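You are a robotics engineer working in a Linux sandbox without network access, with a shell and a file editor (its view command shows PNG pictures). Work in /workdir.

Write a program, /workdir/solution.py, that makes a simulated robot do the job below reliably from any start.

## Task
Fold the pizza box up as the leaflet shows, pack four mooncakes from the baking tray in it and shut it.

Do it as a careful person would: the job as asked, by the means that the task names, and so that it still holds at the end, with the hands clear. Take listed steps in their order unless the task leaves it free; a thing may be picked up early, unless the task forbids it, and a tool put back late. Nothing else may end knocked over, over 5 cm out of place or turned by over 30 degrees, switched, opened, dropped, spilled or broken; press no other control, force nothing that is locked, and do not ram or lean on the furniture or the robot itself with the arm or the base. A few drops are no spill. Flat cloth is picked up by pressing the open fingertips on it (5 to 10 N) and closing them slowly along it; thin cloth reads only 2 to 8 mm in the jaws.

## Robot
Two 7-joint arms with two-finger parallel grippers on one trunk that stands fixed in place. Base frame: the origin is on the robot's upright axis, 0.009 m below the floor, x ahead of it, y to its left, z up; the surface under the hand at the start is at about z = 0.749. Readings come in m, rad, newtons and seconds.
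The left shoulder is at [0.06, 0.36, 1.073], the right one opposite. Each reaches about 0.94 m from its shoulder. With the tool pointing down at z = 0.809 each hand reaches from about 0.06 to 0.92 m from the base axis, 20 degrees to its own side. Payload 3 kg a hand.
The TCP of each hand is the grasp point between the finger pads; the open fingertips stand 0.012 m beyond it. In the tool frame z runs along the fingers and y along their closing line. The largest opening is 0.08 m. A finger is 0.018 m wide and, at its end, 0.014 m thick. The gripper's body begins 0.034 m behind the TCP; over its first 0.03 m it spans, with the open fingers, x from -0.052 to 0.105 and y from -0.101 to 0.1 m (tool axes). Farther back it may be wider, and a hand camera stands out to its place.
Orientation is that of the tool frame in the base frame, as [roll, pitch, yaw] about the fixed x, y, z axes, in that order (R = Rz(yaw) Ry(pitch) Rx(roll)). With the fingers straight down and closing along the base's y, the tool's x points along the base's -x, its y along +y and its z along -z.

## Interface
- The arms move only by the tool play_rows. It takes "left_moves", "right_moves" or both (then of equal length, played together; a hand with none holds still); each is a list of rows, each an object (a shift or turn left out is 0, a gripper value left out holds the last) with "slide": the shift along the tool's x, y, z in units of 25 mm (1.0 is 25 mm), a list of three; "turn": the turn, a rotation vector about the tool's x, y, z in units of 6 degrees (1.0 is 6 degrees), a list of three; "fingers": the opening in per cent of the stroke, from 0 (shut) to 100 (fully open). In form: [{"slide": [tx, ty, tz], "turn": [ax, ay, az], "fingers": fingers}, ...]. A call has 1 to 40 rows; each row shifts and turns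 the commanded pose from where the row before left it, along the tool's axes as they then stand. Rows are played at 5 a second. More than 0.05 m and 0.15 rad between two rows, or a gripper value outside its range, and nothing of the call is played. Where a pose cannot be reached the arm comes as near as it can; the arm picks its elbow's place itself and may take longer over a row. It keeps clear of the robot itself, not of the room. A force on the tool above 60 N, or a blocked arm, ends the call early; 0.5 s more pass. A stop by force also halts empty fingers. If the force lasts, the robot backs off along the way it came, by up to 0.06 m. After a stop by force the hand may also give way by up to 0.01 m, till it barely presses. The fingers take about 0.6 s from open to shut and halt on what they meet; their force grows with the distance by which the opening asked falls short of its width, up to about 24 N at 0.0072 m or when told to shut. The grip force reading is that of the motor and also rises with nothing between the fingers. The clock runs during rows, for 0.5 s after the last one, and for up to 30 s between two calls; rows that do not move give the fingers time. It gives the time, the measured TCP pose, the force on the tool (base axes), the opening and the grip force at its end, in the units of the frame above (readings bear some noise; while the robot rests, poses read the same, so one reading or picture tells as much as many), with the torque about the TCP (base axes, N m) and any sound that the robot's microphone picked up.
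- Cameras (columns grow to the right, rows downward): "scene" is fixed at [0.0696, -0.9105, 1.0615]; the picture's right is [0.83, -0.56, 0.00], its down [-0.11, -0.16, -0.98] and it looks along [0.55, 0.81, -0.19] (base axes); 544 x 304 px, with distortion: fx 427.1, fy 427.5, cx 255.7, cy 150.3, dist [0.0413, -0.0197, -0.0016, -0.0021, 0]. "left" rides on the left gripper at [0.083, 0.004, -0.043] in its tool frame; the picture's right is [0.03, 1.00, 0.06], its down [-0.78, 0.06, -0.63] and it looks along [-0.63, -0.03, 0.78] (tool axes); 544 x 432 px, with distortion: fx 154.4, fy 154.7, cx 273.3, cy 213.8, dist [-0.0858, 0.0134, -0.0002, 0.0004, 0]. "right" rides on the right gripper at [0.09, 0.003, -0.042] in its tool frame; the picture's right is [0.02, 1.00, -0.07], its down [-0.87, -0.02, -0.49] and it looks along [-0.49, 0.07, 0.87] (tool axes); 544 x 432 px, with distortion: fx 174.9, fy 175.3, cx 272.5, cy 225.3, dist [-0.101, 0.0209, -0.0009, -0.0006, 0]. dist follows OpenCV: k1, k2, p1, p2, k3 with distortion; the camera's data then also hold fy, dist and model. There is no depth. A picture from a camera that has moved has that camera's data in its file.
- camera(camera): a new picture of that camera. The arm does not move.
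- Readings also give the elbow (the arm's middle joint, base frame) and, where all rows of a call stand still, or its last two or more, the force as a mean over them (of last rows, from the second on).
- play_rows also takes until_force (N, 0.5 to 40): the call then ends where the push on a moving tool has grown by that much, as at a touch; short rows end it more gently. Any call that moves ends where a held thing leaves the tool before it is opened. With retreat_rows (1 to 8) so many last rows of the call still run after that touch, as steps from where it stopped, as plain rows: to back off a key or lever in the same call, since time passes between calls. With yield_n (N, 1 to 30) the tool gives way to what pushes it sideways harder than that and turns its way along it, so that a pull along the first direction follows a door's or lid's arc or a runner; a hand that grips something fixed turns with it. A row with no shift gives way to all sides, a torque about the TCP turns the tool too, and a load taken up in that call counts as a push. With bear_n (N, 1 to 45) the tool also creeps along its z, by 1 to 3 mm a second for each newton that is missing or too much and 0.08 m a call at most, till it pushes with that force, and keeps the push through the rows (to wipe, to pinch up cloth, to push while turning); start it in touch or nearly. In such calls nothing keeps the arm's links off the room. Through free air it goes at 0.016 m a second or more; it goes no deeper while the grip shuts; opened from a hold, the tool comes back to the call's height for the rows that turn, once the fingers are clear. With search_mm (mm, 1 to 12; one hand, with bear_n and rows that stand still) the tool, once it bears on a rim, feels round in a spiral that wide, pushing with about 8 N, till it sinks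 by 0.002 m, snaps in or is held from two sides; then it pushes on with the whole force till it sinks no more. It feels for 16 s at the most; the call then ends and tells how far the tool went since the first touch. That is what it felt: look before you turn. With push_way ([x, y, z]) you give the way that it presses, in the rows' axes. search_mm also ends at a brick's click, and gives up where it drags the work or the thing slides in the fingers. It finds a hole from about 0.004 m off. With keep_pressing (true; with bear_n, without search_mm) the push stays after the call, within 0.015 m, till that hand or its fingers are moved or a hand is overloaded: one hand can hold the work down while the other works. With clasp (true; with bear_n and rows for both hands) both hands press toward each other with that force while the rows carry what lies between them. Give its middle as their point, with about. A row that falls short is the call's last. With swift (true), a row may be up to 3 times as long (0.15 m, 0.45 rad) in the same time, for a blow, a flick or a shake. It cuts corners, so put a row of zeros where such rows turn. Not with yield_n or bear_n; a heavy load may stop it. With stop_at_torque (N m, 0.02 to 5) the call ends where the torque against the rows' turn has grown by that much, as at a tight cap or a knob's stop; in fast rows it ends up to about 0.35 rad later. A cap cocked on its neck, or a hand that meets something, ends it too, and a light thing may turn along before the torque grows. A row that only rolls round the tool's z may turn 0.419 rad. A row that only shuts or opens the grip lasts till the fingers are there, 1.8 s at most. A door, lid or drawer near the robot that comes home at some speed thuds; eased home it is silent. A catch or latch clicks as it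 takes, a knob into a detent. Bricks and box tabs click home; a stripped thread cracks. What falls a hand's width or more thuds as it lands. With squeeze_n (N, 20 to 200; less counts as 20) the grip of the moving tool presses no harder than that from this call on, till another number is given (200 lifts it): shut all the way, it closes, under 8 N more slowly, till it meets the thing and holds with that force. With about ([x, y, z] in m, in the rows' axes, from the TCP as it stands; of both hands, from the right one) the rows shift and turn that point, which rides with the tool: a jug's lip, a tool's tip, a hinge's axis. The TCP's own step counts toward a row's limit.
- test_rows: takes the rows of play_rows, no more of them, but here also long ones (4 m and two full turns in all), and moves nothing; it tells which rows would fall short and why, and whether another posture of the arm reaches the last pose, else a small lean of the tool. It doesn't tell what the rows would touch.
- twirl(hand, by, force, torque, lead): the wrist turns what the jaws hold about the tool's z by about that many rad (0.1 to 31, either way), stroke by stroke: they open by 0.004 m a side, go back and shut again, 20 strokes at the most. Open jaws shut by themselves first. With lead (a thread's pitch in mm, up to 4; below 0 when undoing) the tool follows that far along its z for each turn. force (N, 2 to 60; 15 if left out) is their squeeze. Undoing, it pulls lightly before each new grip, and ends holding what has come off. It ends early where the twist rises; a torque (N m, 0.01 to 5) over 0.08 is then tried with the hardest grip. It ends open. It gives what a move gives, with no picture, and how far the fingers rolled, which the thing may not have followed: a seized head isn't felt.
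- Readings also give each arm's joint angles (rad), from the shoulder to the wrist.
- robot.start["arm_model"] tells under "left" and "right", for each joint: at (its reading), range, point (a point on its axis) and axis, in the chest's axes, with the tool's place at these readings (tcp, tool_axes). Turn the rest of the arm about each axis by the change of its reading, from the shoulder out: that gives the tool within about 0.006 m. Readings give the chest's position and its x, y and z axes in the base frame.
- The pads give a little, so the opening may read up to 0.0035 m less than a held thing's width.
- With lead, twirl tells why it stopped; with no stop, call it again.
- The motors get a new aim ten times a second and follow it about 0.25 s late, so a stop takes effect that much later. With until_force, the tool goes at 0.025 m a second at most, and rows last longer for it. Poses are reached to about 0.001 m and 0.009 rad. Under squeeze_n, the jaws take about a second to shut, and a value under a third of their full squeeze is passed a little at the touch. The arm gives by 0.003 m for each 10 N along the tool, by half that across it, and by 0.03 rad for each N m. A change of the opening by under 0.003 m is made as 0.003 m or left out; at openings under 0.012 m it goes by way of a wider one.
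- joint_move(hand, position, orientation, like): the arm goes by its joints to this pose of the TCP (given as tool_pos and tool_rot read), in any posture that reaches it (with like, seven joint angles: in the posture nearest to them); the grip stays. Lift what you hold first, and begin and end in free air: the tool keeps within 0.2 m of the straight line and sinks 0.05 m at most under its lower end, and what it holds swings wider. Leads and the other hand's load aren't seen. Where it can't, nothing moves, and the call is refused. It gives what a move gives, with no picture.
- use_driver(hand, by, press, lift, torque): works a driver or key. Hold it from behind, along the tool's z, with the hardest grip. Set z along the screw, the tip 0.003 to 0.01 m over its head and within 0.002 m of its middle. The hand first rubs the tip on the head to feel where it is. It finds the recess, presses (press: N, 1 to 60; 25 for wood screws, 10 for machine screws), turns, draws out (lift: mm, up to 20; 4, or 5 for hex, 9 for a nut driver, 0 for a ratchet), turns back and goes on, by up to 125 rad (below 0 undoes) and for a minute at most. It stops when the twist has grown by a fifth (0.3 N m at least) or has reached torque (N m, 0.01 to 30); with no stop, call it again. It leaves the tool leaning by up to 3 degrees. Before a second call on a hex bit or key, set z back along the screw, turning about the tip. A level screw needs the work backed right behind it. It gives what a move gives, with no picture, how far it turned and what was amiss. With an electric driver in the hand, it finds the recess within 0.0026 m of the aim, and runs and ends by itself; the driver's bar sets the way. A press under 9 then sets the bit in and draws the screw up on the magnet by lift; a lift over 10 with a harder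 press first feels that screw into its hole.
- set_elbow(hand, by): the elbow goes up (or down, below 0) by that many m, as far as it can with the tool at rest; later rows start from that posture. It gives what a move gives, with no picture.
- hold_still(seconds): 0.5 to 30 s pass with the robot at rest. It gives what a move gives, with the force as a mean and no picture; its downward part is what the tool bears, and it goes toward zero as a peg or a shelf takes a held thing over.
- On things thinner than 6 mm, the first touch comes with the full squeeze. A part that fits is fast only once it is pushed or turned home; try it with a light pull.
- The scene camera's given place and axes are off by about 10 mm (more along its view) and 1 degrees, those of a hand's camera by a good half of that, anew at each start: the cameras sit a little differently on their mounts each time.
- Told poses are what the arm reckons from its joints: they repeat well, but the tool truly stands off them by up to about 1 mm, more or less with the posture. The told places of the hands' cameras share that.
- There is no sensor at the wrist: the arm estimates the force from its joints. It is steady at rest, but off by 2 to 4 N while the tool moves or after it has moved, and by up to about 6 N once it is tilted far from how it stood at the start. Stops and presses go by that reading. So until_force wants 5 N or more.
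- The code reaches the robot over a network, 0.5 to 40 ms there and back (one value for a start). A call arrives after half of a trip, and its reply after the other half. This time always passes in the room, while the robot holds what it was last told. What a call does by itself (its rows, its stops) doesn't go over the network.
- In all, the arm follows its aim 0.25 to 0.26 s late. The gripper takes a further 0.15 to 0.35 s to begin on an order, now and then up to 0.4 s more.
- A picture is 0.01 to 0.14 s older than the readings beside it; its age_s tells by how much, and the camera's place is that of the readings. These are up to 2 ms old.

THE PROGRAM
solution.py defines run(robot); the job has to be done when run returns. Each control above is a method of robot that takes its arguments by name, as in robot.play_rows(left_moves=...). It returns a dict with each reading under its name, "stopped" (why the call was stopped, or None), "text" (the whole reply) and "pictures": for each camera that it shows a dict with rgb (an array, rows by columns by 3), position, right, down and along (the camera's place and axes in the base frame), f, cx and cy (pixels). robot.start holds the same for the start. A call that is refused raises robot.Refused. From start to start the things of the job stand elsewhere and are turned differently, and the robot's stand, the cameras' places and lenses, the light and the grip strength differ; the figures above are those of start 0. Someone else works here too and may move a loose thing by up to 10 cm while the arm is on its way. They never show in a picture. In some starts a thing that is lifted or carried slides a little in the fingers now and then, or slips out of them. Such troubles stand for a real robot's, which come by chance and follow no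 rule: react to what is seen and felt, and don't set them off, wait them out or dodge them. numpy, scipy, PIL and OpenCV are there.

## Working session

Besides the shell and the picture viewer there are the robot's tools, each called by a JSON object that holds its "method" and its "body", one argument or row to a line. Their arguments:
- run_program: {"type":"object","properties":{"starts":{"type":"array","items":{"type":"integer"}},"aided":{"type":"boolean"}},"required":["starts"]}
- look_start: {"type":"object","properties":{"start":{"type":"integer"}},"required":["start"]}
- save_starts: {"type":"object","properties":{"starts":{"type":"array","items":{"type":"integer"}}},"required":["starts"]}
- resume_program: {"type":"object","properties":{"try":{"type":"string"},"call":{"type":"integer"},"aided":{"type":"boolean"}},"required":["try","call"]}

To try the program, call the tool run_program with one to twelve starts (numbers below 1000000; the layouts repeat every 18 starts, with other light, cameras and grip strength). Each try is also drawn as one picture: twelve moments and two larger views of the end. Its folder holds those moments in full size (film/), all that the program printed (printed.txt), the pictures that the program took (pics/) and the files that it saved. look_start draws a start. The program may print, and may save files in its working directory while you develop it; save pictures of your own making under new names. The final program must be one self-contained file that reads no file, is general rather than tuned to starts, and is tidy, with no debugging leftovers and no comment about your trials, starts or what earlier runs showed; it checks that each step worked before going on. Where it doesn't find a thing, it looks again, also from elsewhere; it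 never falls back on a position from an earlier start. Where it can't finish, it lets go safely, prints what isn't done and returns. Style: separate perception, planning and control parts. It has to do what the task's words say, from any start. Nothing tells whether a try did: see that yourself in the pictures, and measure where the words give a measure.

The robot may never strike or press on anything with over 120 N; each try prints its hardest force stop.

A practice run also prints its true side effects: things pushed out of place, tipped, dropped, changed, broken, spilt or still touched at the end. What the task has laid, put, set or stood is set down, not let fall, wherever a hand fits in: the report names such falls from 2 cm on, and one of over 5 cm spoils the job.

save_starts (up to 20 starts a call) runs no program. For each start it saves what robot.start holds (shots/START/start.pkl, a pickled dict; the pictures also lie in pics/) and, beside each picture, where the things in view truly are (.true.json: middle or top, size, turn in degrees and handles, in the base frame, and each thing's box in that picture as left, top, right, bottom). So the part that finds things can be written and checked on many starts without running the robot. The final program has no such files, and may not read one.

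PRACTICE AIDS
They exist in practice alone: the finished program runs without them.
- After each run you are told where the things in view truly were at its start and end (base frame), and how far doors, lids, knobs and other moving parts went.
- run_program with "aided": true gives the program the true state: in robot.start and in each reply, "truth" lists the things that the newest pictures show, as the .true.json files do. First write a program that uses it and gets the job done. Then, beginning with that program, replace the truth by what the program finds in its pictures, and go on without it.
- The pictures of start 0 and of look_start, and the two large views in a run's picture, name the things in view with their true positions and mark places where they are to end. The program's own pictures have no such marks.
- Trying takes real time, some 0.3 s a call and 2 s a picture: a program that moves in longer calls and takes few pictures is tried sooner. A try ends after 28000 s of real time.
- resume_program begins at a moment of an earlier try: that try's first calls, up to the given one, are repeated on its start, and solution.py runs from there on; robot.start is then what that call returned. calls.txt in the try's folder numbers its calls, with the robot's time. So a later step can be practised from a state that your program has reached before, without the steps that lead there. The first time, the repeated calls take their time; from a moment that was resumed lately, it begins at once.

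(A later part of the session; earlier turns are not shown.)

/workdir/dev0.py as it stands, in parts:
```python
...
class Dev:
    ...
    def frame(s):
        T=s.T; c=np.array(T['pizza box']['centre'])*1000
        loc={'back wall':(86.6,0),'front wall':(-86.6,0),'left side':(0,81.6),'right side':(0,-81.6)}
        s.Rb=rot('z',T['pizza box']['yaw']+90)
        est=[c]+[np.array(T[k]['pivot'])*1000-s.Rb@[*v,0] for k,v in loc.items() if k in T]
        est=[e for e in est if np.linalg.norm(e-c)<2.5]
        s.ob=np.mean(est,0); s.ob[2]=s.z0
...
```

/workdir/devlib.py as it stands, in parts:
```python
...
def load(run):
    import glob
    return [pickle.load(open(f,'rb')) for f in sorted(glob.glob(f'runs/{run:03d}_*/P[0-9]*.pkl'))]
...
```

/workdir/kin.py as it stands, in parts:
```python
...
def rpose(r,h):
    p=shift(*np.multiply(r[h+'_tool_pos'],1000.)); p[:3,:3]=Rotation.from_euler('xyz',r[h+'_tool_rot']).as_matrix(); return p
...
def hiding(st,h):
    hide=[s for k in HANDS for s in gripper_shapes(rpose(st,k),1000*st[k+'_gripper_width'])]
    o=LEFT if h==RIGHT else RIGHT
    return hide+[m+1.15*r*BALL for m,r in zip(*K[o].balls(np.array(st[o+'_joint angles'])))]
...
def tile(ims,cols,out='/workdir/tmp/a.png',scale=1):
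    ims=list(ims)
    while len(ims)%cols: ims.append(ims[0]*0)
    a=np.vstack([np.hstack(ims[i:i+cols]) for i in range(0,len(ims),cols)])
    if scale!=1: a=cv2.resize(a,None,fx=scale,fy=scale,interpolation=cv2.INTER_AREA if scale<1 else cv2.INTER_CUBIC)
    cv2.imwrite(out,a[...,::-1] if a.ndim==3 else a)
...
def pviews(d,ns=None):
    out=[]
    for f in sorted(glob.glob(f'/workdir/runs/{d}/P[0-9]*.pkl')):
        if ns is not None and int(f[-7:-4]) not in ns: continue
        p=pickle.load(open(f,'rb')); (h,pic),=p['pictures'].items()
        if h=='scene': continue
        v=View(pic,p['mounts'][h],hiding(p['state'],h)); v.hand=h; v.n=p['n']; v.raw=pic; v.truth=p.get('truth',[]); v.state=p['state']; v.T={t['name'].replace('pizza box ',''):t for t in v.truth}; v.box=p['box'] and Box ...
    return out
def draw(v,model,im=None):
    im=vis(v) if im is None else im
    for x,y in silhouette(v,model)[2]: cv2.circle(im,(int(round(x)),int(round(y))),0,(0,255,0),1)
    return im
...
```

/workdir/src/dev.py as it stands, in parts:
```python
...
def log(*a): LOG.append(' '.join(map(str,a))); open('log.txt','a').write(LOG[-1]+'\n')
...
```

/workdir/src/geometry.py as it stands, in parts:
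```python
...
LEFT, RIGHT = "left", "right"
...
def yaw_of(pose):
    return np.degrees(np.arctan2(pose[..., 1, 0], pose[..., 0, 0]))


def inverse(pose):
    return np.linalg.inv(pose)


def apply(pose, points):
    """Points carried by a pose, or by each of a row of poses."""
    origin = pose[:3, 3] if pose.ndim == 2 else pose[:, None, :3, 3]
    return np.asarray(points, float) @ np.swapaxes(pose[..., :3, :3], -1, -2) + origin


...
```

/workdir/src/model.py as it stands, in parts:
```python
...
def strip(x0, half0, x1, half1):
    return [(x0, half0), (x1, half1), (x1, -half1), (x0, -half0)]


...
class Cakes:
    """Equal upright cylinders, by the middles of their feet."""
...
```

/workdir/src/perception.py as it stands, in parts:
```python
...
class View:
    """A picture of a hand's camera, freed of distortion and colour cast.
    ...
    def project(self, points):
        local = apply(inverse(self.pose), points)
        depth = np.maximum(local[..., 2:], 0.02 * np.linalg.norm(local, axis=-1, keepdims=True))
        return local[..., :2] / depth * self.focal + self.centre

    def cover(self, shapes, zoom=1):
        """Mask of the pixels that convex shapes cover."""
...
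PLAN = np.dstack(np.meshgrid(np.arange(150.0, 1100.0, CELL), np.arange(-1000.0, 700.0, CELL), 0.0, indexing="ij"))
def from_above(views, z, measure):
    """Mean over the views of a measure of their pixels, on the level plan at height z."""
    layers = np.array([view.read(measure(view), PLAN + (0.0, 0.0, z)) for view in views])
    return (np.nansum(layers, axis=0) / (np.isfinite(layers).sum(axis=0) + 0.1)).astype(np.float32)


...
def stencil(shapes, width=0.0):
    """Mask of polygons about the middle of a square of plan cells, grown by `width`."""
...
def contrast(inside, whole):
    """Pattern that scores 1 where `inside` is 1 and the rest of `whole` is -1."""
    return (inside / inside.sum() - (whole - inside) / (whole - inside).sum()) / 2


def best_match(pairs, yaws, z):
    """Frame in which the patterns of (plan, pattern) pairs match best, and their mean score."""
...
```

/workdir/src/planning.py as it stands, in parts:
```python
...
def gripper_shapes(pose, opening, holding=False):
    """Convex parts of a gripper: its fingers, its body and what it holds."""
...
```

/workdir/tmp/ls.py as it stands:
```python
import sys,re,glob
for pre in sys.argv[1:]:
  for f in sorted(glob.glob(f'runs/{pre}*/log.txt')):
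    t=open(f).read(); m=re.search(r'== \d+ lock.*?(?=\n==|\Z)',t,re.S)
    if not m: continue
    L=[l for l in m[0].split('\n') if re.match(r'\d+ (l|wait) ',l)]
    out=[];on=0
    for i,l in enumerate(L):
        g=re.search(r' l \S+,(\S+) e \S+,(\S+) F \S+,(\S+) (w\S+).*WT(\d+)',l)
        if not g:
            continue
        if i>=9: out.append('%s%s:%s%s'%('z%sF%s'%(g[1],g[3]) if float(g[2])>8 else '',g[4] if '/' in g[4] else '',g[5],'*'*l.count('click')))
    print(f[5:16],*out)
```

```bash
cd /workdir && grep "CAKES\|PACKED" runs/102_start74/log.txt | cut -c1-150; for s in 71 72 73 74 75 76; do grep -h -A1 " l -140,-\?30,48" runs/102_start$s/log.txt | grep LOOK | cut -c1-28 | paste -s; done; python3 tmp/ls.py 102 | cut -c1-420; grep -H MISSED runs/102*/log.txt; ls runs/102_start74/P4* runs/102_start75/P39*
```

```text
PACKED
290 CAKES 0.82 D48.0 h22.0 [0.05, 0.05, 0.021] 4 scores 0.81 0.80 0.76 0.71 0.20 err 0.4 3.0 2.4 2.6
296 CAKES 0.70 D49.7 h17.8 [0.05, 0.05, 0.021] 4 scores 0.81 0.80 0.76 0.71 0.20 err 1.3 1.3 1.3 3.8
300 CAKES 0.56 D49.7 h17.8 [0.05, 0.05, 0.021] 4 scores 0.59 0.57 0.54 0.54 0.47 err 1.3 29.2 7.6 20.1 0.9
PACKED [24.6 27.9]
334 CAKES 0.74 D49.7 h17.8 [0.05, 0.05, 0.021] 4 scores 0.80 0.75 0.70 0.19 0.19 err 2.5 1.8 3.8
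337 CAKES 0.55 D49.7 h17.8 [0.05, 0.05, 0.021] 4 scores 0.61 0.49 0.31 0.27 0.21 err 0.9 26.3
PACKED [ 29.9 -29.3] [29.1 31.2]
362 CAKES 0.76 D49.7 h17.8 [0.05, 0.05, 0.021] 4 scores 0.75 0.71 0.22 0.19 0.18 err 1.5 3.3
365 CAKES 0.80 D49.7 h17.8 [0.05, 0.05, 0.021] 4 scores 0.60 0.30 0.26 0.25 0.23 err 1.5
PACKED [-35.5  31.1] [29.  31.4] [ 29.8 -29.2]
390 CAKES 0.73 D49.7 h17.8 [0.05, 0.05, 0.021] 4 scores 0.71 0.23 0.21 0.19 0.18 err 3.5
394 CAKES 0.41 D49.7 h17.8 [0.05, 0.05, 0.021] 4 scores 0.61 0.27 0.25 0.21 0.16 err 3.2
397 CAKES 0.75 D49.7 h17.8 [0.05, 0.05, 0.021] 4 scores 0.71 0.21 0.20 0.18 0.18 err 3.3
400 CAKES 0.53 D49.7 h17.8 [0.05, 0.05, 0.021] 4 scores 0.61 0.27 0.26 0.21 0.17 err 3.0
403 CAKES 0.73 D49.7 h17.8 [0.05, 0.05, 0.021] 4 scores 0.70 0.19 0.19 0.18 0.18 err 3.7
406 CAKES 0.51 D49.7 h17.8 [0.05, 0.05, 0.021] 4 scores 0.61 0.26 0.26 0.22 0.16 err 3.2
409 CAKES 0.75 D49.7 h17.8 [0.05, 0.05, 0.021] 4 scores 0.72 0.21 0.20 0.19 0.18 err 3.7
412 CAKES 0.51 D49.7 h17.8 [0.05, 0.05, 0.021] 4 scores 0.61 0.27 0.26 0.20 0.17 err 2.9
415 CAKES 0.73 D49.7 h17.8 [0.05, 0.05, 0.021] 4 scores 0.71 0.21 0.19 0.19 0.18 err 3.3
418 CAKES 0.49 D49.7 h17.8 [0.05, 0.05, 0.021] 4 scores 0.61 0.27 0.26 0.22 0.16 err 2.9
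421 CAKES 0.76 D49.7 h17.8 [0.05, 0.05, 0.021] 4 scores 0.72 0.20 0.19 0.19 0.18 err 3.3
364 LOOK 0.14 #1,-0,1 y0 BW=

415 LOOK 1.00 #-0,2,1 y0 BW=

400 LOOK 0.13 #2,0,1 y-0 BW=
339 LOOK 0.98 #-1,0,1 y1 BW=	371 LOOK 0.56 #0,1,1 y0 BW=2
102_start71 w22.8/43.0:32 w8.9/43.8:59 w8.9/44.0:59 :48 w13.9/3.4:50 :49 w10.6/8.6:54 z8F35w10.6/8.0:66 z8F33:69 z8F29:69 z8F28w9.1/43.6:72 z6F24:88** :87 w9.4/44.2:87 :85 :85 :85 w9.6/4.2:85 z6F32w9.8/5.7:85 z6F30:89 z6F25:89 z6F23w9.4/44.0:91 z6F24:90 :89 w9.4/44.1:89 w9.4/44.6:89
102_start72 w9.3/44.8:74 :77 :78 :78 w9.6/4.0:80** z5F33w10.2/6.2:90 z5F32:91 z5F29:91 z5F28w9.3/45.1:92 z5F28:92 :92 w9.3/44.4:92 w9.3/44.5:92
102_start73 w8.9/64.8:68 w19.2/1.3:70 :71 :71 w9.2/3.6:71 z5F31w9.6/6.3:88** z5F1:89 z5F27:89 z5F27w9.2/65.3:91 z5F1:90 :90 w9.2/65.0:90 w9.2/64.6:90
102_start74 w21.0/26.3:84 w9.5/26.3:82** w9.5/25.6:82 :82 :82 :82 w10.1/3.1:82 z4F32w10.5/4.7:90 z4F32:90 z4F26:90 z4F26w9.5/26.1:91 z4F-0:91 :91 w9.5/25.7:91 w9.5/26.2:91
102_start75 w20.8/37.0:83 w9.3/37.4:81** w9.3/37.3:81 :81 :81 :81 w9.9/3.9:82 z3F31w10.2/5.2:90 z3F29:90 z3F25:90 z3F24w9.3/36.8:91 z3F24:91 :91 w9.3/37.1:92 w9.3/37.0:92
102_start76 w20.6/57.2:84 w9.2/57.5:71 w9.2/57.3:71 :77 :77 :78 w10.0/1.8:80** z5F30w10.0/6.9:83 z4F26:90 z4F23:90 z4F23w9.2/56.7:91 z5F22:91 :91 w9.4/57.2:91 w9.4/56.8:91
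runs/102_start74/P400.pkl
runs/102_start74/P403.pkl
runs/102_start74/P406.pkl
runs/102_start74/P409.pkl
runs/102_start74/P412.pkl
runs/102_start74/P415.pkl
runs/102_start74/P418.pkl
runs/102_start74/P421.pkl
runs/102_start74/P422.pkl
runs/102_start74/P423.pkl
runs/102_start74/P424.pkl
runs/102_start75/P397.pkl
runs/102_start75/P399.pkl
```

```bash
cd /workdir && cat > tmp/q.py <<'EOF'
from kin import *
ims=[]
for v in pviews('102_start75',[397,399]): ims.append(draw(v,v.box)); print(np.percentile(v.warmth[v.clear>0],[5,25,50,75,95]))
for v in pviews('102_start74',[397,400]):
    z=v.box.frame[2,3]; T=[t for t in v.truth if t['name']=='mooncake' and t['centre'][1]>0][0]; print(T['centre'],z)
    st=pickle.load(open('runs/102_start74/mark_1.pkl','rb')); tray=st['scene'][2]; print(tray[:3,3],yaw_of(tray),apply(inverse(tray),np.array(T['centre'])*1000),v.T.get('baking tray'))
    c=Cakes([(T['centre'][0]*1000,T['centre'][1]*1000,z+4)],24.8,17.8); im=draw(v,c)
    cv2.polylines(im,[v.project(apply(tray,[(x*84,y*92,7) for x,y in((1,1),(1,-1),(-1,-1),(-1,1))])).astype(np.int32)],True,(255,0,0))
    ims.append(im)
tile(ims,2)
EOF
./q tmp/q.py; for s in 71 72 73 74 75 76; do sed -n '/== 12/,/== 13/p' runs/102_start$s/log.txt | grep LOOK | cut -d' ' -f3 | paste -s; done
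```

```text
[-0.02 -0.01  0.    0.01  1.12]
[-0.04 -0.01  0.    0.02  1.17]
[0.631, 0.19, 0.752] 737.9000249955766
[646.   92.  737.9] 129.0 [ 85.6  -50.02  14.1 ] {'name': 'baking tray', 'centre': [0.632, 0.104, 0.743], 'size': [0.181, 0.202, 0.012], 'yaw': -142.0, 'tilt': 0, 'foot_top_z': [0.737, 0.749]}
[0.631, 0.19, 0.752] 737.9000249955766
[646.   92.  737.9] 129.0 [ 85.6  -50.02  14.1 ] {'name': 'baking tray', 'centre': [0.632, 0.104, 0.743], 'size': [0.181, 0.202, 0.012], 'yaw': -142.0, 'tilt': 0, 'foot_top_z': [0.737, 0.749]}
0.93	0.93	0.94	0.14	0.94	0.34	0.94	0.88	0.93
0.98	0.91	0.96	0.94	0.97	0.96	0.96	0.95	0.97
0.98	0.82	0.96	0.86	0.99	0.97	0.97	1.00	0.95
0.87	0.88	0.88	0.96	0.88	0.89	0.89
0.95	0.94	0.98	0.18	0.96	0.13
0.93	0.78	0.93	0.98	0.94	0.56	0.92	0.99	0.93
```

View /workdir/tmp/a.png

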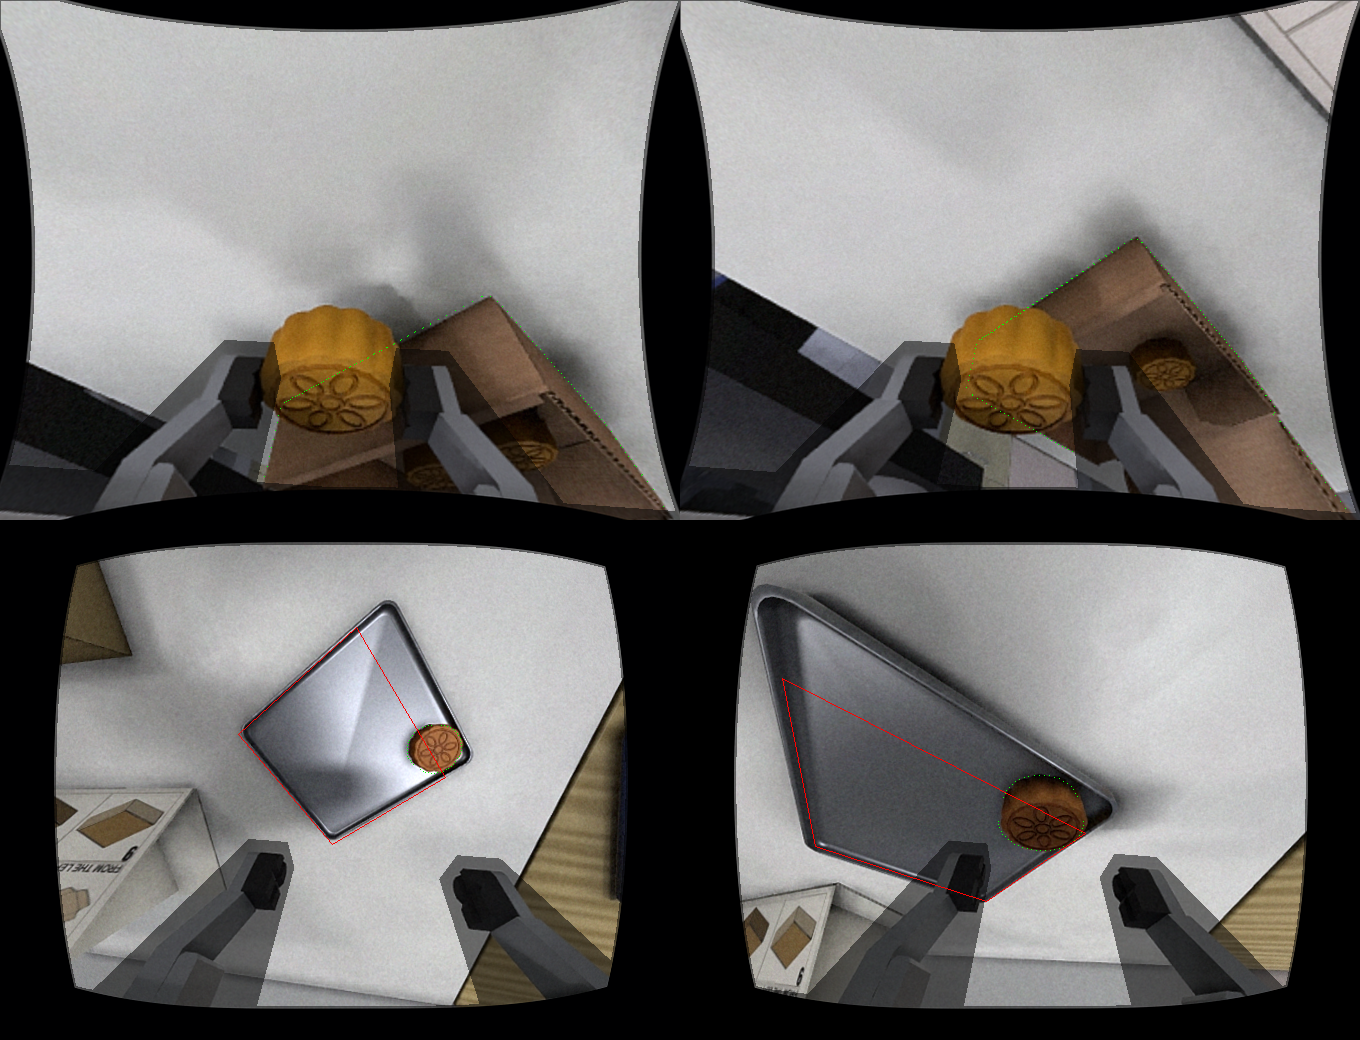

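```bash
cd /workdir && cat > tmp/q.py <<'EOF'
from kin import *
import kin,os
v,=pviews('102_start75',[397]); st=v.state
w=View(v.raw,v.mount,hiding(st,LEFT)+gripper_shapes(rpose(st,LEFT),48,True)); print('with held mask',np.percentile(w.warmth[w.clear>0],[5,50,95]))
def tray2(views,table,cakes,sizes):
    dark = from_above(views, table + 7.0, darker_than_around)
    dark[np.linalg.norm(PLAN[..., :2] - np.median(cakes, axis=0), axis=2) > 190.0] = 0.0
    out=[]
    for s in sizes:
        a,b=np.multiply(s,(84.,93.))
        core=[strip(14-a,b-14,a-14,b-14)]
        rim, surround = (stencil(core, width) - stencil(core, 4.0) for width in (16.0, 40.0))
        out.append((*best_match([(dark, contrast(rim, surround))], range(0, 180, 3), table),s))
    return max(out,key=lambda o:o[1])
seen=set()
for d in sorted(x for x in os.listdir('runs') if x[:3] in('094','095','098','101','102') and x not in('094_start52','095_start54','095_start55')):
    if d[4:] in seen: continue
    seen.add(d[4:])
    n=pickle.load(open(f'runs/{d}/mark_1.pkl','rb')); z=n['table']; v,=pviews(d,[n['n']]); T=v.T['baking tray']
    C=np.array([t['centre'][:2] for t in v.truth if t['name']=='mooncake'])*1000
    f,sc,s=tray2([v],z,C,(0.92,0.96,1,1.04,1.08))
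    e=lambda f:np.linalg.norm(f[:2,3]-np.array(T['centre'][:2])*1000)
    print(d[4:],T['size'][:2],'old e%.0f new e%.0f y%.0f sc%.2f'%(e(n['scene'][2]),e(f),(yaw_of(f)-T['yaw']+90)%180-90,sc),np.multiply(s,(168,186)).round())
EOF
./q tmp/q.py
```

```text
with held mask [-0.55 -0.54  0.01]
start26 [0.162, 0.195] old e5 new e2 y0 sc0.57 [175. 193.]
start30 [0.176, 0.203] old e19 new e2 y-2 sc0.65 [181. 201.]
start42 [0.162, 0.176] old e5 new e2 y1 sc0.61 [161. 179.]
start48 [0.176, 0.203] old e14 new e4 y-2 sc0.58 [181. 201.]
start49 [0.157, 0.176] old e4 new e0 y-1 sc0.60 [155. 171.]
start50 [0.172, 0.203] old e10 new e1 y-2 sc0.56 [175. 193.]
start51 [0.173, 0.18] old e2 new e2 y-1 sc0.55 [161. 179.]
start52 [0.163, 0.196] old e0 new e0 y1 sc0.61 [168 186]
start53 [0.183, 0.193] old e15 new e2 y1 sc0.48 [175. 193.]
start56 [0.181, 0.202] old e16 new e2 y1 sc0.65 [181. 201.]
start57 [0.174, 0.178] old e5 new e6 y2 sc0.59 [161. 179.]
start58 [0.172, 0.183] old e3 new e3 y0 sc0.52 [168 186]
start59 [0.178, 0.199] old e17 new e1 y0 sc0.55 [175. 193.]
start60 [0.162, 0.176] old e5 new e2 y1 sc0.60 [161. 179.]
start61 [0.171, 0.176] old e5 new e2 y1 sc0.65 [161. 179.]
start63 [0.166, 0.18] old e6 new e3 y-1 sc0.63 [161. 179.]
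start64 [0.167, 0.2] old e9 new e2 y1 sc0.60 [175. 193.]
start54 [0.161, 0.192] old e7 new e3 y-1 sc0.63 [168 186]
start55 [0.159, 0.18] old e4 new e4 y-1 sc0.64 [161. 179.]
start65 [0.172, 0.188] old e4 new e4 y1 sc0.51 [168 186]
start66 [0.176, 0.203] old e14 new e2 y-2 sc0.59 [181. 201.]
start67 [0.157, 0.176] old e0 new e0 y2 sc0.55 [155. 171.]
start68 [0.172, 0.203] old e10 new e1 y-2 sc0.53 [175. 193.]
start69 [0.173, 0.18] old e2 new e2 y-1 sc0.57 [161. 179.]
start70 [0.163, 0.196] old e6 new e6 y-2 sc0.59 [168 186]
start71 [0.183, 0.193] old e2 new e4 y1 sc0.55 [175. 193.]
start72 [0.161, 0.192] old e3 new e1 y-1 sc0.61 [161. 179.]
start73 [0.159, 0.18] old e7 new e4 y-1 sc0.63 [161. 179.]
start74 [0.181, 0.202] old e18 new e2 y1 sc0.63 [181. 201.]
start75 [0.174, 0.178] old e1 new e3 y-1 sc0.48 [161. 179.]
start76 [0.172, 0.183] old e3 new e5 y0 sc0.56 [168 186]
```

```bash
cd /workdir && cat > tmp/q.py <<'EOF'
from kin import *
import os
def tint(c): return np.log(c[0]/c[2])
A=[]
for d in sorted(x for x in os.listdir('runs') if x[:3] in('098','101','102') or x[:3]=='095' and x not in('095_start54','095_start55')):
    R=[]
    for v in pviews(d)[::2]:
        st=v.state; inside=(v.grey>0.03)
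        r=v.cover(hiding(st,v.hand)); own=v.cover(gripper_shapes(rpose(st,v.hand),1000*st[v.hand+'_gripper_width']))
        depth=ndimage.distance_transform_edt(own)
        col=cv2.blur(v.rgb,(5,5)); f=lambda m:tint(np.median(col[m&inside][::5],axis=0))
        R.append((f(r>0),f(depth>0.07*v.focal),f(depth>0.12*v.focal),((depth>0.12*v.focal)&inside).sum()))
    R=np.array(R); print(d,*['%.2f..%.2f'%(a,b) for a,b in zip(R.min(0)[:3],R.max(0))],R[:,3].min(),flush=True)
EOF
./q tmp/q.py
```

```text
095_start52 -0.07..0.03 -0.08..0.04 -0.09..0.04 20148.0
095_start53 -0.10..0.20 -0.10..0.14 -0.11..0.07 16500.0
095_start56 -0.07..0.06 -0.06..0.05 -0.09..0.04 15326.0
095_start57 -0.09..0.02 -0.09..-0.00 -0.09..-0.00 20228.0
095_start58 -0.07..0.11 -0.07..0.10 -0.08..0.10 28408.0
095_start59 -0.10..0.12 -0.10..0.04 -0.10..0.12 11177.0
095_start60 -0.06..0.02 -0.08..0.01 -0.07..0.01 13987.0
095_start61 -0.07..0.05 -0.07..0.05 -0.08..0.06 55190.0
095_start63 -0.06..0.03 -0.07..0.03 -0.07..0.04 34097.0
095_start64 -0.06..0.05 -0.06..0.05 -0.06..0.05 36247.0
098_start54 -0.07..0.02 -0.07..0.02 -0.07..0.02 32661.0
098_start55 -0.07..0.06 -0.07..0.01 -0.07..0.01 19618.0
098_start57 -0.09..0.02 -0.09..-0.00 -0.09..-0.00 19970.0
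098_start58 -0.07..0.05 -0.06..0.05 -0.07..0.03 29115.0
101_start65 -0.07..0.04 -0.08..0.03 -0.08..0.03 39482.0
101_start66 -0.03..0.14 -0.03..0.11 -0.06..0.10 13123.0
101_start67 -0.06..0.27 -0.06..0.10 -0.08..0.06 12685.0
101_start68 -0.08..0.06 -0.08..0.04 -0.08..0.04 20117.0
101_start69 -0.05..0.06 -0.05..0.05 -0.05..0.05 32530.0
101_start70 -0.07..0.11 -0.08..0.03 -0.08..0.03 16243.0
102_start71 -0.07..0.25 -0.08..0.14 -0.08..0.05 19686.0
102_start72 -0.05..0.04 -0.05..0.04 -0.05..0.04 41752.0
102_start73 -0.05..0.05 -0.06..0.03 -0.07..0.04 30194.0
102_start74 -0.03..0.19 -0.05..0.08 -0.06..0.06 17523.0
102_start75 -0.09..0.26 -0.09..0.15 -0.08..0.12 14150.0
102_start76 -0.06..0.13 -0.06..0.06 -0.07..0.04 14063.0
```

```bash
cd /workdir && wc -l src/*.py && cat mk.py && sed -n 1,140p src/perception.py
```

```text
  362 src/control.py
   99 src/dev.py
   97 src/geometry.py
  153 src/job.py
  141 src/model.py
  286 src/perception.py
  332 src/planning.py
  476 src/steps.py
 1946 total
#!/usr/bin/env python3
"""mk.py [final | upto [rundir stage]] -> solution.py"""
import sys,glob,base64,pickle,os
src='\n\n'.join(open(f'src/{p}.py').read() for p in ['geometry','model','perception','planning','steps','control','job'])
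if sys.argv[1:2]!=['final']:
    st=''
    if len(sys.argv)>2:
        b=open(f'runs/{sys.argv[2]}/mark_{sys.argv[3]}.pkl','rb').read(); st=base64.b64encode(b).decode(); print('resume',sys.argv[2],pickle.loads(b)['n'])
    src+='\n\n'+open('src/dev.py').read()+f'\nSTATE={st!r}\nUPTO={sys.argv[1] if len(sys.argv)>1 else 99}\n'+(open('tmp/extra.py').read() if os.path.exists('tmp/extra.py') else '')
open('solution.py','w').write(src); compile(src,'s','exec')
# ---------------------------------------------------------------------------
# Perception
# ---------------------------------------------------------------------------

PICTURE = (680, 520)


def nudge(pose, change):
    """`pose` shifted and turned in its own axes by six small numbers."""
    step = shift(*change[:3])
    step[:3, :3] = Rotation.from_rotvec(np.radians(change[3:])).as_matrix()
    return pose @ step


def sample(image, pixels):
    pixels = np.asarray(pixels, np.float32)
    return cv2.remap(image, pixels[..., 0], pixels[..., 1], cv2.INTER_LINEAR, borderMode=cv2.BORDER_REPLICATE)


def white_of(colours, grey):
    """Colour of the commonest bright surface that has about the tint of `grey`."""
    tint = np.log(colours[:, 0] / colours[:, 2] * grey[2] / grey[0])
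    counts, bins = np.histogram(tint, np.arange(-0.4, 0.42, 0.02), weights=(colours / grey).min(axis=1) ** 3)
    peak = bins[ndimage.gaussian_filter1d(counts, 1.0).argmax()] + 0.01
    return np.median(colours[np.abs(tint - peak) < 0.04], axis=0)


def camera_pose(picture):
    pose = shift(*np.multiply(picture["position"], 1000.0))
    pose[:3, :3] = np.transpose([picture["right"], picture["down"], picture["along"]])
    return pose


class View:
    """A picture of a hand's camera, freed of distortion and colour cast.

    `mount` corrects the camera's told pose; `hiding` lists the robot's convex parts.
    """

    def __init__(self, picture, mount, hiding):
        self.mount = mount
        self.told = camera_pose(picture)
        self.focal = picture["f"]
        self.centre = np.array(PICTURE) / 2.0
        lens = np.array([[self.focal, 0, picture["cx"] - 0.5],
                         [0, picture.get("fy", self.focal), picture["cy"] - 0.5], [0, 0, 1]])
        ideal = np.array([[self.focal, 0, self.centre[0]], [0, self.focal, self.centre[1]], [0, 0, 1]])
        column, row = cv2.initUndistortRectifyMap(lens, np.array(picture.get("dist", np.zeros(5)), float), None,
                                                  ideal, PICTURE, cv2.CV_32FC1)
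        height, width, _ = picture["rgb"].shape
        rgb = cv2.remap(picture["rgb"].astype(np.float32), column, row, cv2.INTER_CUBIC).clip(1.0)
        inside = ndimage.binary_erosion((column > 1) & (column < width - 2) & (row > 1) & (row < height - 2))
        robot, colours = self.cover(hiding) > 0, cv2.blur(rgb, (5, 5))
        self.clear = (inside & ~robot).astype(np.float32)
        self.rgb = rgb / white_of(colours[inside & ~robot][::7], np.median(colours[inside & robot][::7], axis=0))
        smooth = cv2.GaussianBlur(self.rgb, (0, 0), 1.0) + 0.03
        self.grey = self.rgb.mean(axis=2)
        self.warmth = np.log(smooth[..., 0] / smooth[..., 2])

    @property
    def pose(self):
        return nudge(self.told, self.mount)

    def project(self, points):
        local = apply(inverse(self.pose), points)
        depth = np.maximum(local[..., 2:], 0.02 * np.linalg.norm(local, axis=-1, keepdims=True))
        return local[..., :2] / depth * self.focal + self.centre

    def cover(self, shapes, zoom=1):
        """Mask of the pixels that convex shapes cover."""
        mask = np.zeros((PICTURE[1] * zoom, PICTURE[0] * zoom), np.uint8)
        pose = self.pose
        for shape in shapes:
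            if ((shape - pose[:3, 3]) @ pose[:3, 2]).max() > 0:
                corners = np.round(self.project(shape) * zoom * 8).astype(np.int32)
                cv2.fillConvexPoly(mask, cv2.convexHull(corners), 1, shift=3)
        return mask

    def read(self, image, points):
        """Values of `image` at a grid of base-frame points; NaN where they are not in view."""
        pixels = self.project(points)
        return np.where(sample(self.clear, pixels) > 0.99, sample(image, pixels), np.nan)


CELL = 4.0
PLAN = np.dstack(np.meshgrid(np.arange(150.0, 1100.0, CELL), np.arange(-1000.0, 700.0, CELL), 0.0, indexing="ij"))


def from_above(views, z, measure):
    """Mean over the views of a measure of their pixels, on the level plan at height z."""
    layers = np.array([view.read(measure(view), PLAN + (0.0, 0.0, z)) for view in views])
    return (np.nansum(layers, axis=0) / (np.isfinite(layers).sum(axis=0) + 0.1)).astype(np.float32)


def warmer_than(level):
    return lambda view: np.clip((view.warmth - level) / 0.1, -1.0, 1.0)


def darker_than_around(view):
    return np.clip((0.8 - view.grey / ndimage.maximum_filter(cv2.blur(view.grey, (3, 3)), 15).clip(0.1, 1.1)) / 0.15, -1.0, 1.0)


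def stencil(shapes, width=0.0):
    """Mask of polygons about the middle of a square of plan cells, grown by `width`."""
    half = int(max(np.abs(shape).max() for shape in shapes) * 1.42 / CELL) + 12
    mask = np.zeros((2 * half + 1, 2 * half + 1), np.uint8)
    for shape in shapes:
        cv2.fillPoly(mask, [np.round((np.array(shape)[:, ::-1] / CELL + half) * 16).astype(np.int32)], 1, shift=4)
    return (ndimage.distance_transform_edt(mask == 0) * CELL <= width).astype(np.float32)


def contrast(inside, whole):
    """Pattern that scores 1 where `inside` is 1 and the rest of `whole` is -1."""
    return (inside / inside.sum() - (whole - inside) / (whole - inside).sum()) / 2


def best_match(pairs, yaws, z):
    """Frame in which the patterns of (plan, pattern) pairs match best, and their mean score."""
    best = (None, -np.inf)
    for yaw in yaws:
        score = 0.0
        for plan, pattern in pairs:
            spin = cv2.getRotationMatrix2D((len(pattern) // 2,) * 2, float(yaw), 1.0)
            score += cv2.filter2D(plan, -1, cv2.warpAffine(pattern, spin, pattern.shape),
                                  borderType=cv2.BORDER_CONSTANT) / len(pairs)
        if score.max() > best[1]:
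            x, y, _ = PLAN[np.unravel_index(score.argmax(), score.shape)]
            best = flat_pose(x, y, z, yaw), score.max()
    return best


def search_blank(views, table):
    shapes = [outline for *_, outline in PANELS.values()]
    brown = from_above(views, table + CARD, warmer_than(Box.warmth[0]))
    return best_match([(brown, contrast(stencil(shapes), stencil(shapes, 32.0)))], range(-180, 180, 3), table)


def search_leaflet(views, table):
    """Frame at the middle of the leaflet's foot, with x to its back, by the rows of its drawings."""
    pairs = []
```

```bash
cd /workdir && sed -n 140,290p src/perception.py
```

```text
    pairs = []
    for up, warmth, drawings in LEAFLET_ROWS:
        back = up * sin(LEAFLET_LEAN)
        whole = stencil([[(back, -LEAFLET_HALF), (back, LEAFLET_HALF)]], CELL)
        across = (np.arange(len(whole)) - len(whole) // 2) * CELL
        drawn = np.any([np.abs(across - middle) < half for middle, half in drawings], axis=0)
        pairs.append((from_above(views, table + up * cos(LEAFLET_LEAN), warmer_than(warmth)),
                      contrast(whole * drawn, whole)))
    return best_match(pairs, range(-60, 61, 2), table)


def search_table_edge(views, table, inward, within):
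    """Frame on an edge of the table, by the step in brightness; its x points about to the bearing `inward`."""
    layers = [view.read(np.log(cv2.blur(view.grey, (2, 2)) + 0.05), PLAN + (0.0, 0.0, table)) for view in views]
    slopes = np.tanh(np.tensordot((cos(inward), sin(inward)), np.gradient(layers, axis=(1, 2)), 1) / 0.06)
    rise = np.nansum(slopes, axis=0) / (np.isfinite(slopes).sum(axis=0) + 0.7) * within
    line = stencil([[(0.0, -400.0), (0.0, 400.0)]])
    return best_match([(rise.astype(np.float32), line / line.sum())], inward + np.arange(-25.0, 25.1, 0.5), table)


def search_cakes(views, table, warmth, count=6):
    """Rough middles of the likeliest cakes, with their scores."""
    golden = from_above(views, table + CAKE_TOP - 5.0, warmer_than(warmth))
    disc = [[(0.0, 0.0)]]
    score = cv2.filter2D(golden, -1, contrast(stencil(disc, 22.0), stencil(disc, 34.0)))
    found = []
    for _ in range(count):
        middle = PLAN[np.unravel_index(score.argmax(), score.shape)]
        found.append((middle[:2], score.max()))
        score[np.linalg.norm(PLAN - middle, axis=2) < 40.0] = -1.0
    return found


def search_batch(views, table):
    """Rough middles of the four cakes that lie together."""
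    middles, scores = map(np.array, zip(*search_cakes(views, table, Cakes.warmth[0])))
    near = np.linalg.norm(middles[:, None] - middles, axis=2) < 180.0
    return middles[near[(near @ scores ** 2).argmax()]][:4]


def measure_crust(view, table, middles):
    """A warmth that tells the cakes at `middles` from card."""
    tops = np.array([[(*middle, table + CAKE_TOP) for middle in middles]])
    return np.clip(0.78 * np.nanmedian(view.read(cv2.blur(view.warmth, (7, 7)), tops)), 0.45, 0.9)


def search_tray(views, table, cakes):
    """Frame of the baking tray, by its dark rim round the cakes."""
    dark = from_above(views, table + 7.0, darker_than_around)
    dark[np.linalg.norm(PLAN[..., :2] - np.median(cakes, axis=0), axis=2) > 190.0] = 0.0
    core = [strip(14.0 - TRAY_HALF[0], TRAY_HALF[1] - 14.0, TRAY_HALF[0] - 14.0, TRAY_HALF[1] - 14.0)]
    rim, surround = (stencil(core, width) - stencil(core, 4.0) for width in (16.0, 40.0))
    return best_match([(dark, contrast(rim, surround))], range(0, 180, 3), table)


def brown_like(view, thing):
    """Image that runs from 0 on grey things to 1 on what is as brown as the thing shows in the view."""
    least, most = thing.warmth
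    level = np.median(np.r_[least, view.warmth[view.cover(thing.slabs()) * view.clear > 0]])
    return np.clip((view.warmth / np.float32(np.clip(level, least, most)) - 0.22) / 0.65, 0.0, 1.0)


def silhouette(view, box):
    """Marks of the box that lie on its outline in a view: panels, points, pixels and outward normals."""
    parts, marks, ways = box.marks
    covered = view.cover(box.slabs(), zoom=2).astype(np.float32)
    under, over, ahead = (view.project(box.carry(parts, marks + offset))
                          for offset in (0.0, box.through, ways))
    across = (ahead - under)[:, ::-1] * (1.0, -1.0)
    across /= np.linalg.norm(across, axis=1, keepdims=True) + 1e-9
    found = []
    for normals in (across, -across):
        upper = (((over - under) * normals).sum(axis=1) > 0)[:, None]
        pixels = np.where(upper, over, under)
        probes = pixels[:, None] + np.array([-3.0, -1.5, 1.2, 2.5, 4.0])[:, None] * normals[:, None]
        keep = (np.all((sample(covered, 2 * probes) > 0.5) == (True, True, False, False, False), axis=1)
                & np.all(sample(view.clear, probes) > 0.99, axis=1))
        found.append((parts[keep], (marks + upper * box.through)[keep], pixels[keep], normals[keep]))
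    return [np.concatenate(column) for column in zip(*found)]


def trace_edge(view, brown, pixels, normals, reach):
    """How far along each normal the brown ends; NaN where it does not within `reach` pixels."""
    steps = np.arange(-reach - 4.0, reach + 4.1, 0.5)
    probes = pixels[:, None] + steps[:, None] * normals[:, None]
    drop = ndimage.correlate1d(sample(brown, probes), np.r_[np.ones(7), 0.0, -np.ones(7)] / 7.0, mode="nearest")
    drop *= (ndimage.minimum_filter1d(sample(view.clear, probes), 13) > 0.99) & (np.abs(steps) <= reach)
    rough = (drop * (1.0 - 0.3 * np.abs(steps) / reach)).argmax(axis=1)
    slope = np.abs(ndimage.gaussian_filter1d(sample(view.grey, probes), 1.4, order=1, mode="nearest"))
    peak = (slope * (np.abs(steps - steps[rough, None]) <= 2.0)).argmax(axis=1)
    weight = slope ** 3 * (np.abs(steps - steps[peak, None]) <= 1.5) + 1e-12
    return np.where(drop[np.arange(len(rough)), rough] > 0.45, weight @ steps / weight.sum(axis=1), np.nan)


def fit_outline(views, box, spread, mounts=(), reaches=(14.0, 8.0, 4.0, 3.0)):
    """Fits the box's outline to the views.

    `spread` tells what may change (see Box.changed) and by about how much; the camera corrections
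    in `mounts` are adjusted too.  Gives the box and the share of its outline that was found.
    """
    scale = np.r_[list(spread.values()), np.tile((5.0, 5.0, 5.0, 0.7, 0.7, 0.7), len(mounts))]
    values = np.concatenate([np.zeros(len(spread)), *mounts]) / scale

    def settle(values):
        for mount, correction in zip(mounts, (values * scale)[len(spread):].reshape(-1, 6)):
            mount[:] = correction
        return box.changed(dict(zip(spread, values * scale)))

    def misses(values):
        trial = settle(values)
        return np.concatenate([[0.0]] + [((view.project(trial.carry(panels, points)) - seen) * normals).sum(axis=1)
                                         for view, panels, points, seen, normals in matches])

    browns = [brown_like(view, box) for view in views]
    for reach in reaches:
        matches, expected = [], 1
        for view, brown in zip(views, browns):
            panels, points, pixels, normals = silhouette(view, settle(values))
            if len(panels):
                offsets = trace_edge(view, brown, pixels, normals, reach)
                ok = np.isfinite(offsets)
                matches.append((view, panels[ok], points[ok], pixels[ok] + offsets[ok, None] * normals[ok], normals[ok]))
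                expected += len(panels)
        for tolerance in (reach / 2.0, reach / 3.0, reach / 4.0):
            miss = misses(values)
            slopes = np.transpose([(misses(values + step) - miss) / 0.01 for step in 0.01 * np.eye(len(values))])
            weighted = slopes.T * 0.25 / (1.0 + (miss / tolerance) ** 2)
            values = values - np.linalg.solve(weighted @ slopes + np.eye(len(values)), weighted @ miss + values)
    return settle(values), np.sum(np.abs(misses(values)) < 1.5) / expected


def cover_scores(views, box, changes):
    """How well, in pixels, the box's shape covers the brown of the views after each of some changes."""
    browns = [(2.0 * brown_like(view, box) - 1.0) * view.clear for view in views]
    shapes = [box.changed(change).slabs() for change in changes]
    return [sum(np.sum(brown * view.cover(slabs)) for view, brown in zip(views, browns)) for slabs in shapes]


def search_box(views, box, spread):
    """The box, changed within about `spread`, whose shape covers the brown of the views best."""
    middle, width = np.zeros(len(spread)), np.array(list(spread.values()))
    chance = np.random.default_rng(0)
    for _ in range(9):
        trials = middle + width * chance.normal(size=(160, len(spread)))
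        best = trials[np.argsort(cover_scores(views, box, [dict(zip(spread, trial)) for trial in trials]))[-20:]]
        middle, width = best.mean(axis=0), 0.8 * best.std(axis=0) + 0.2 * width
    return box.changed(dict(zip(spread, middle)))
```

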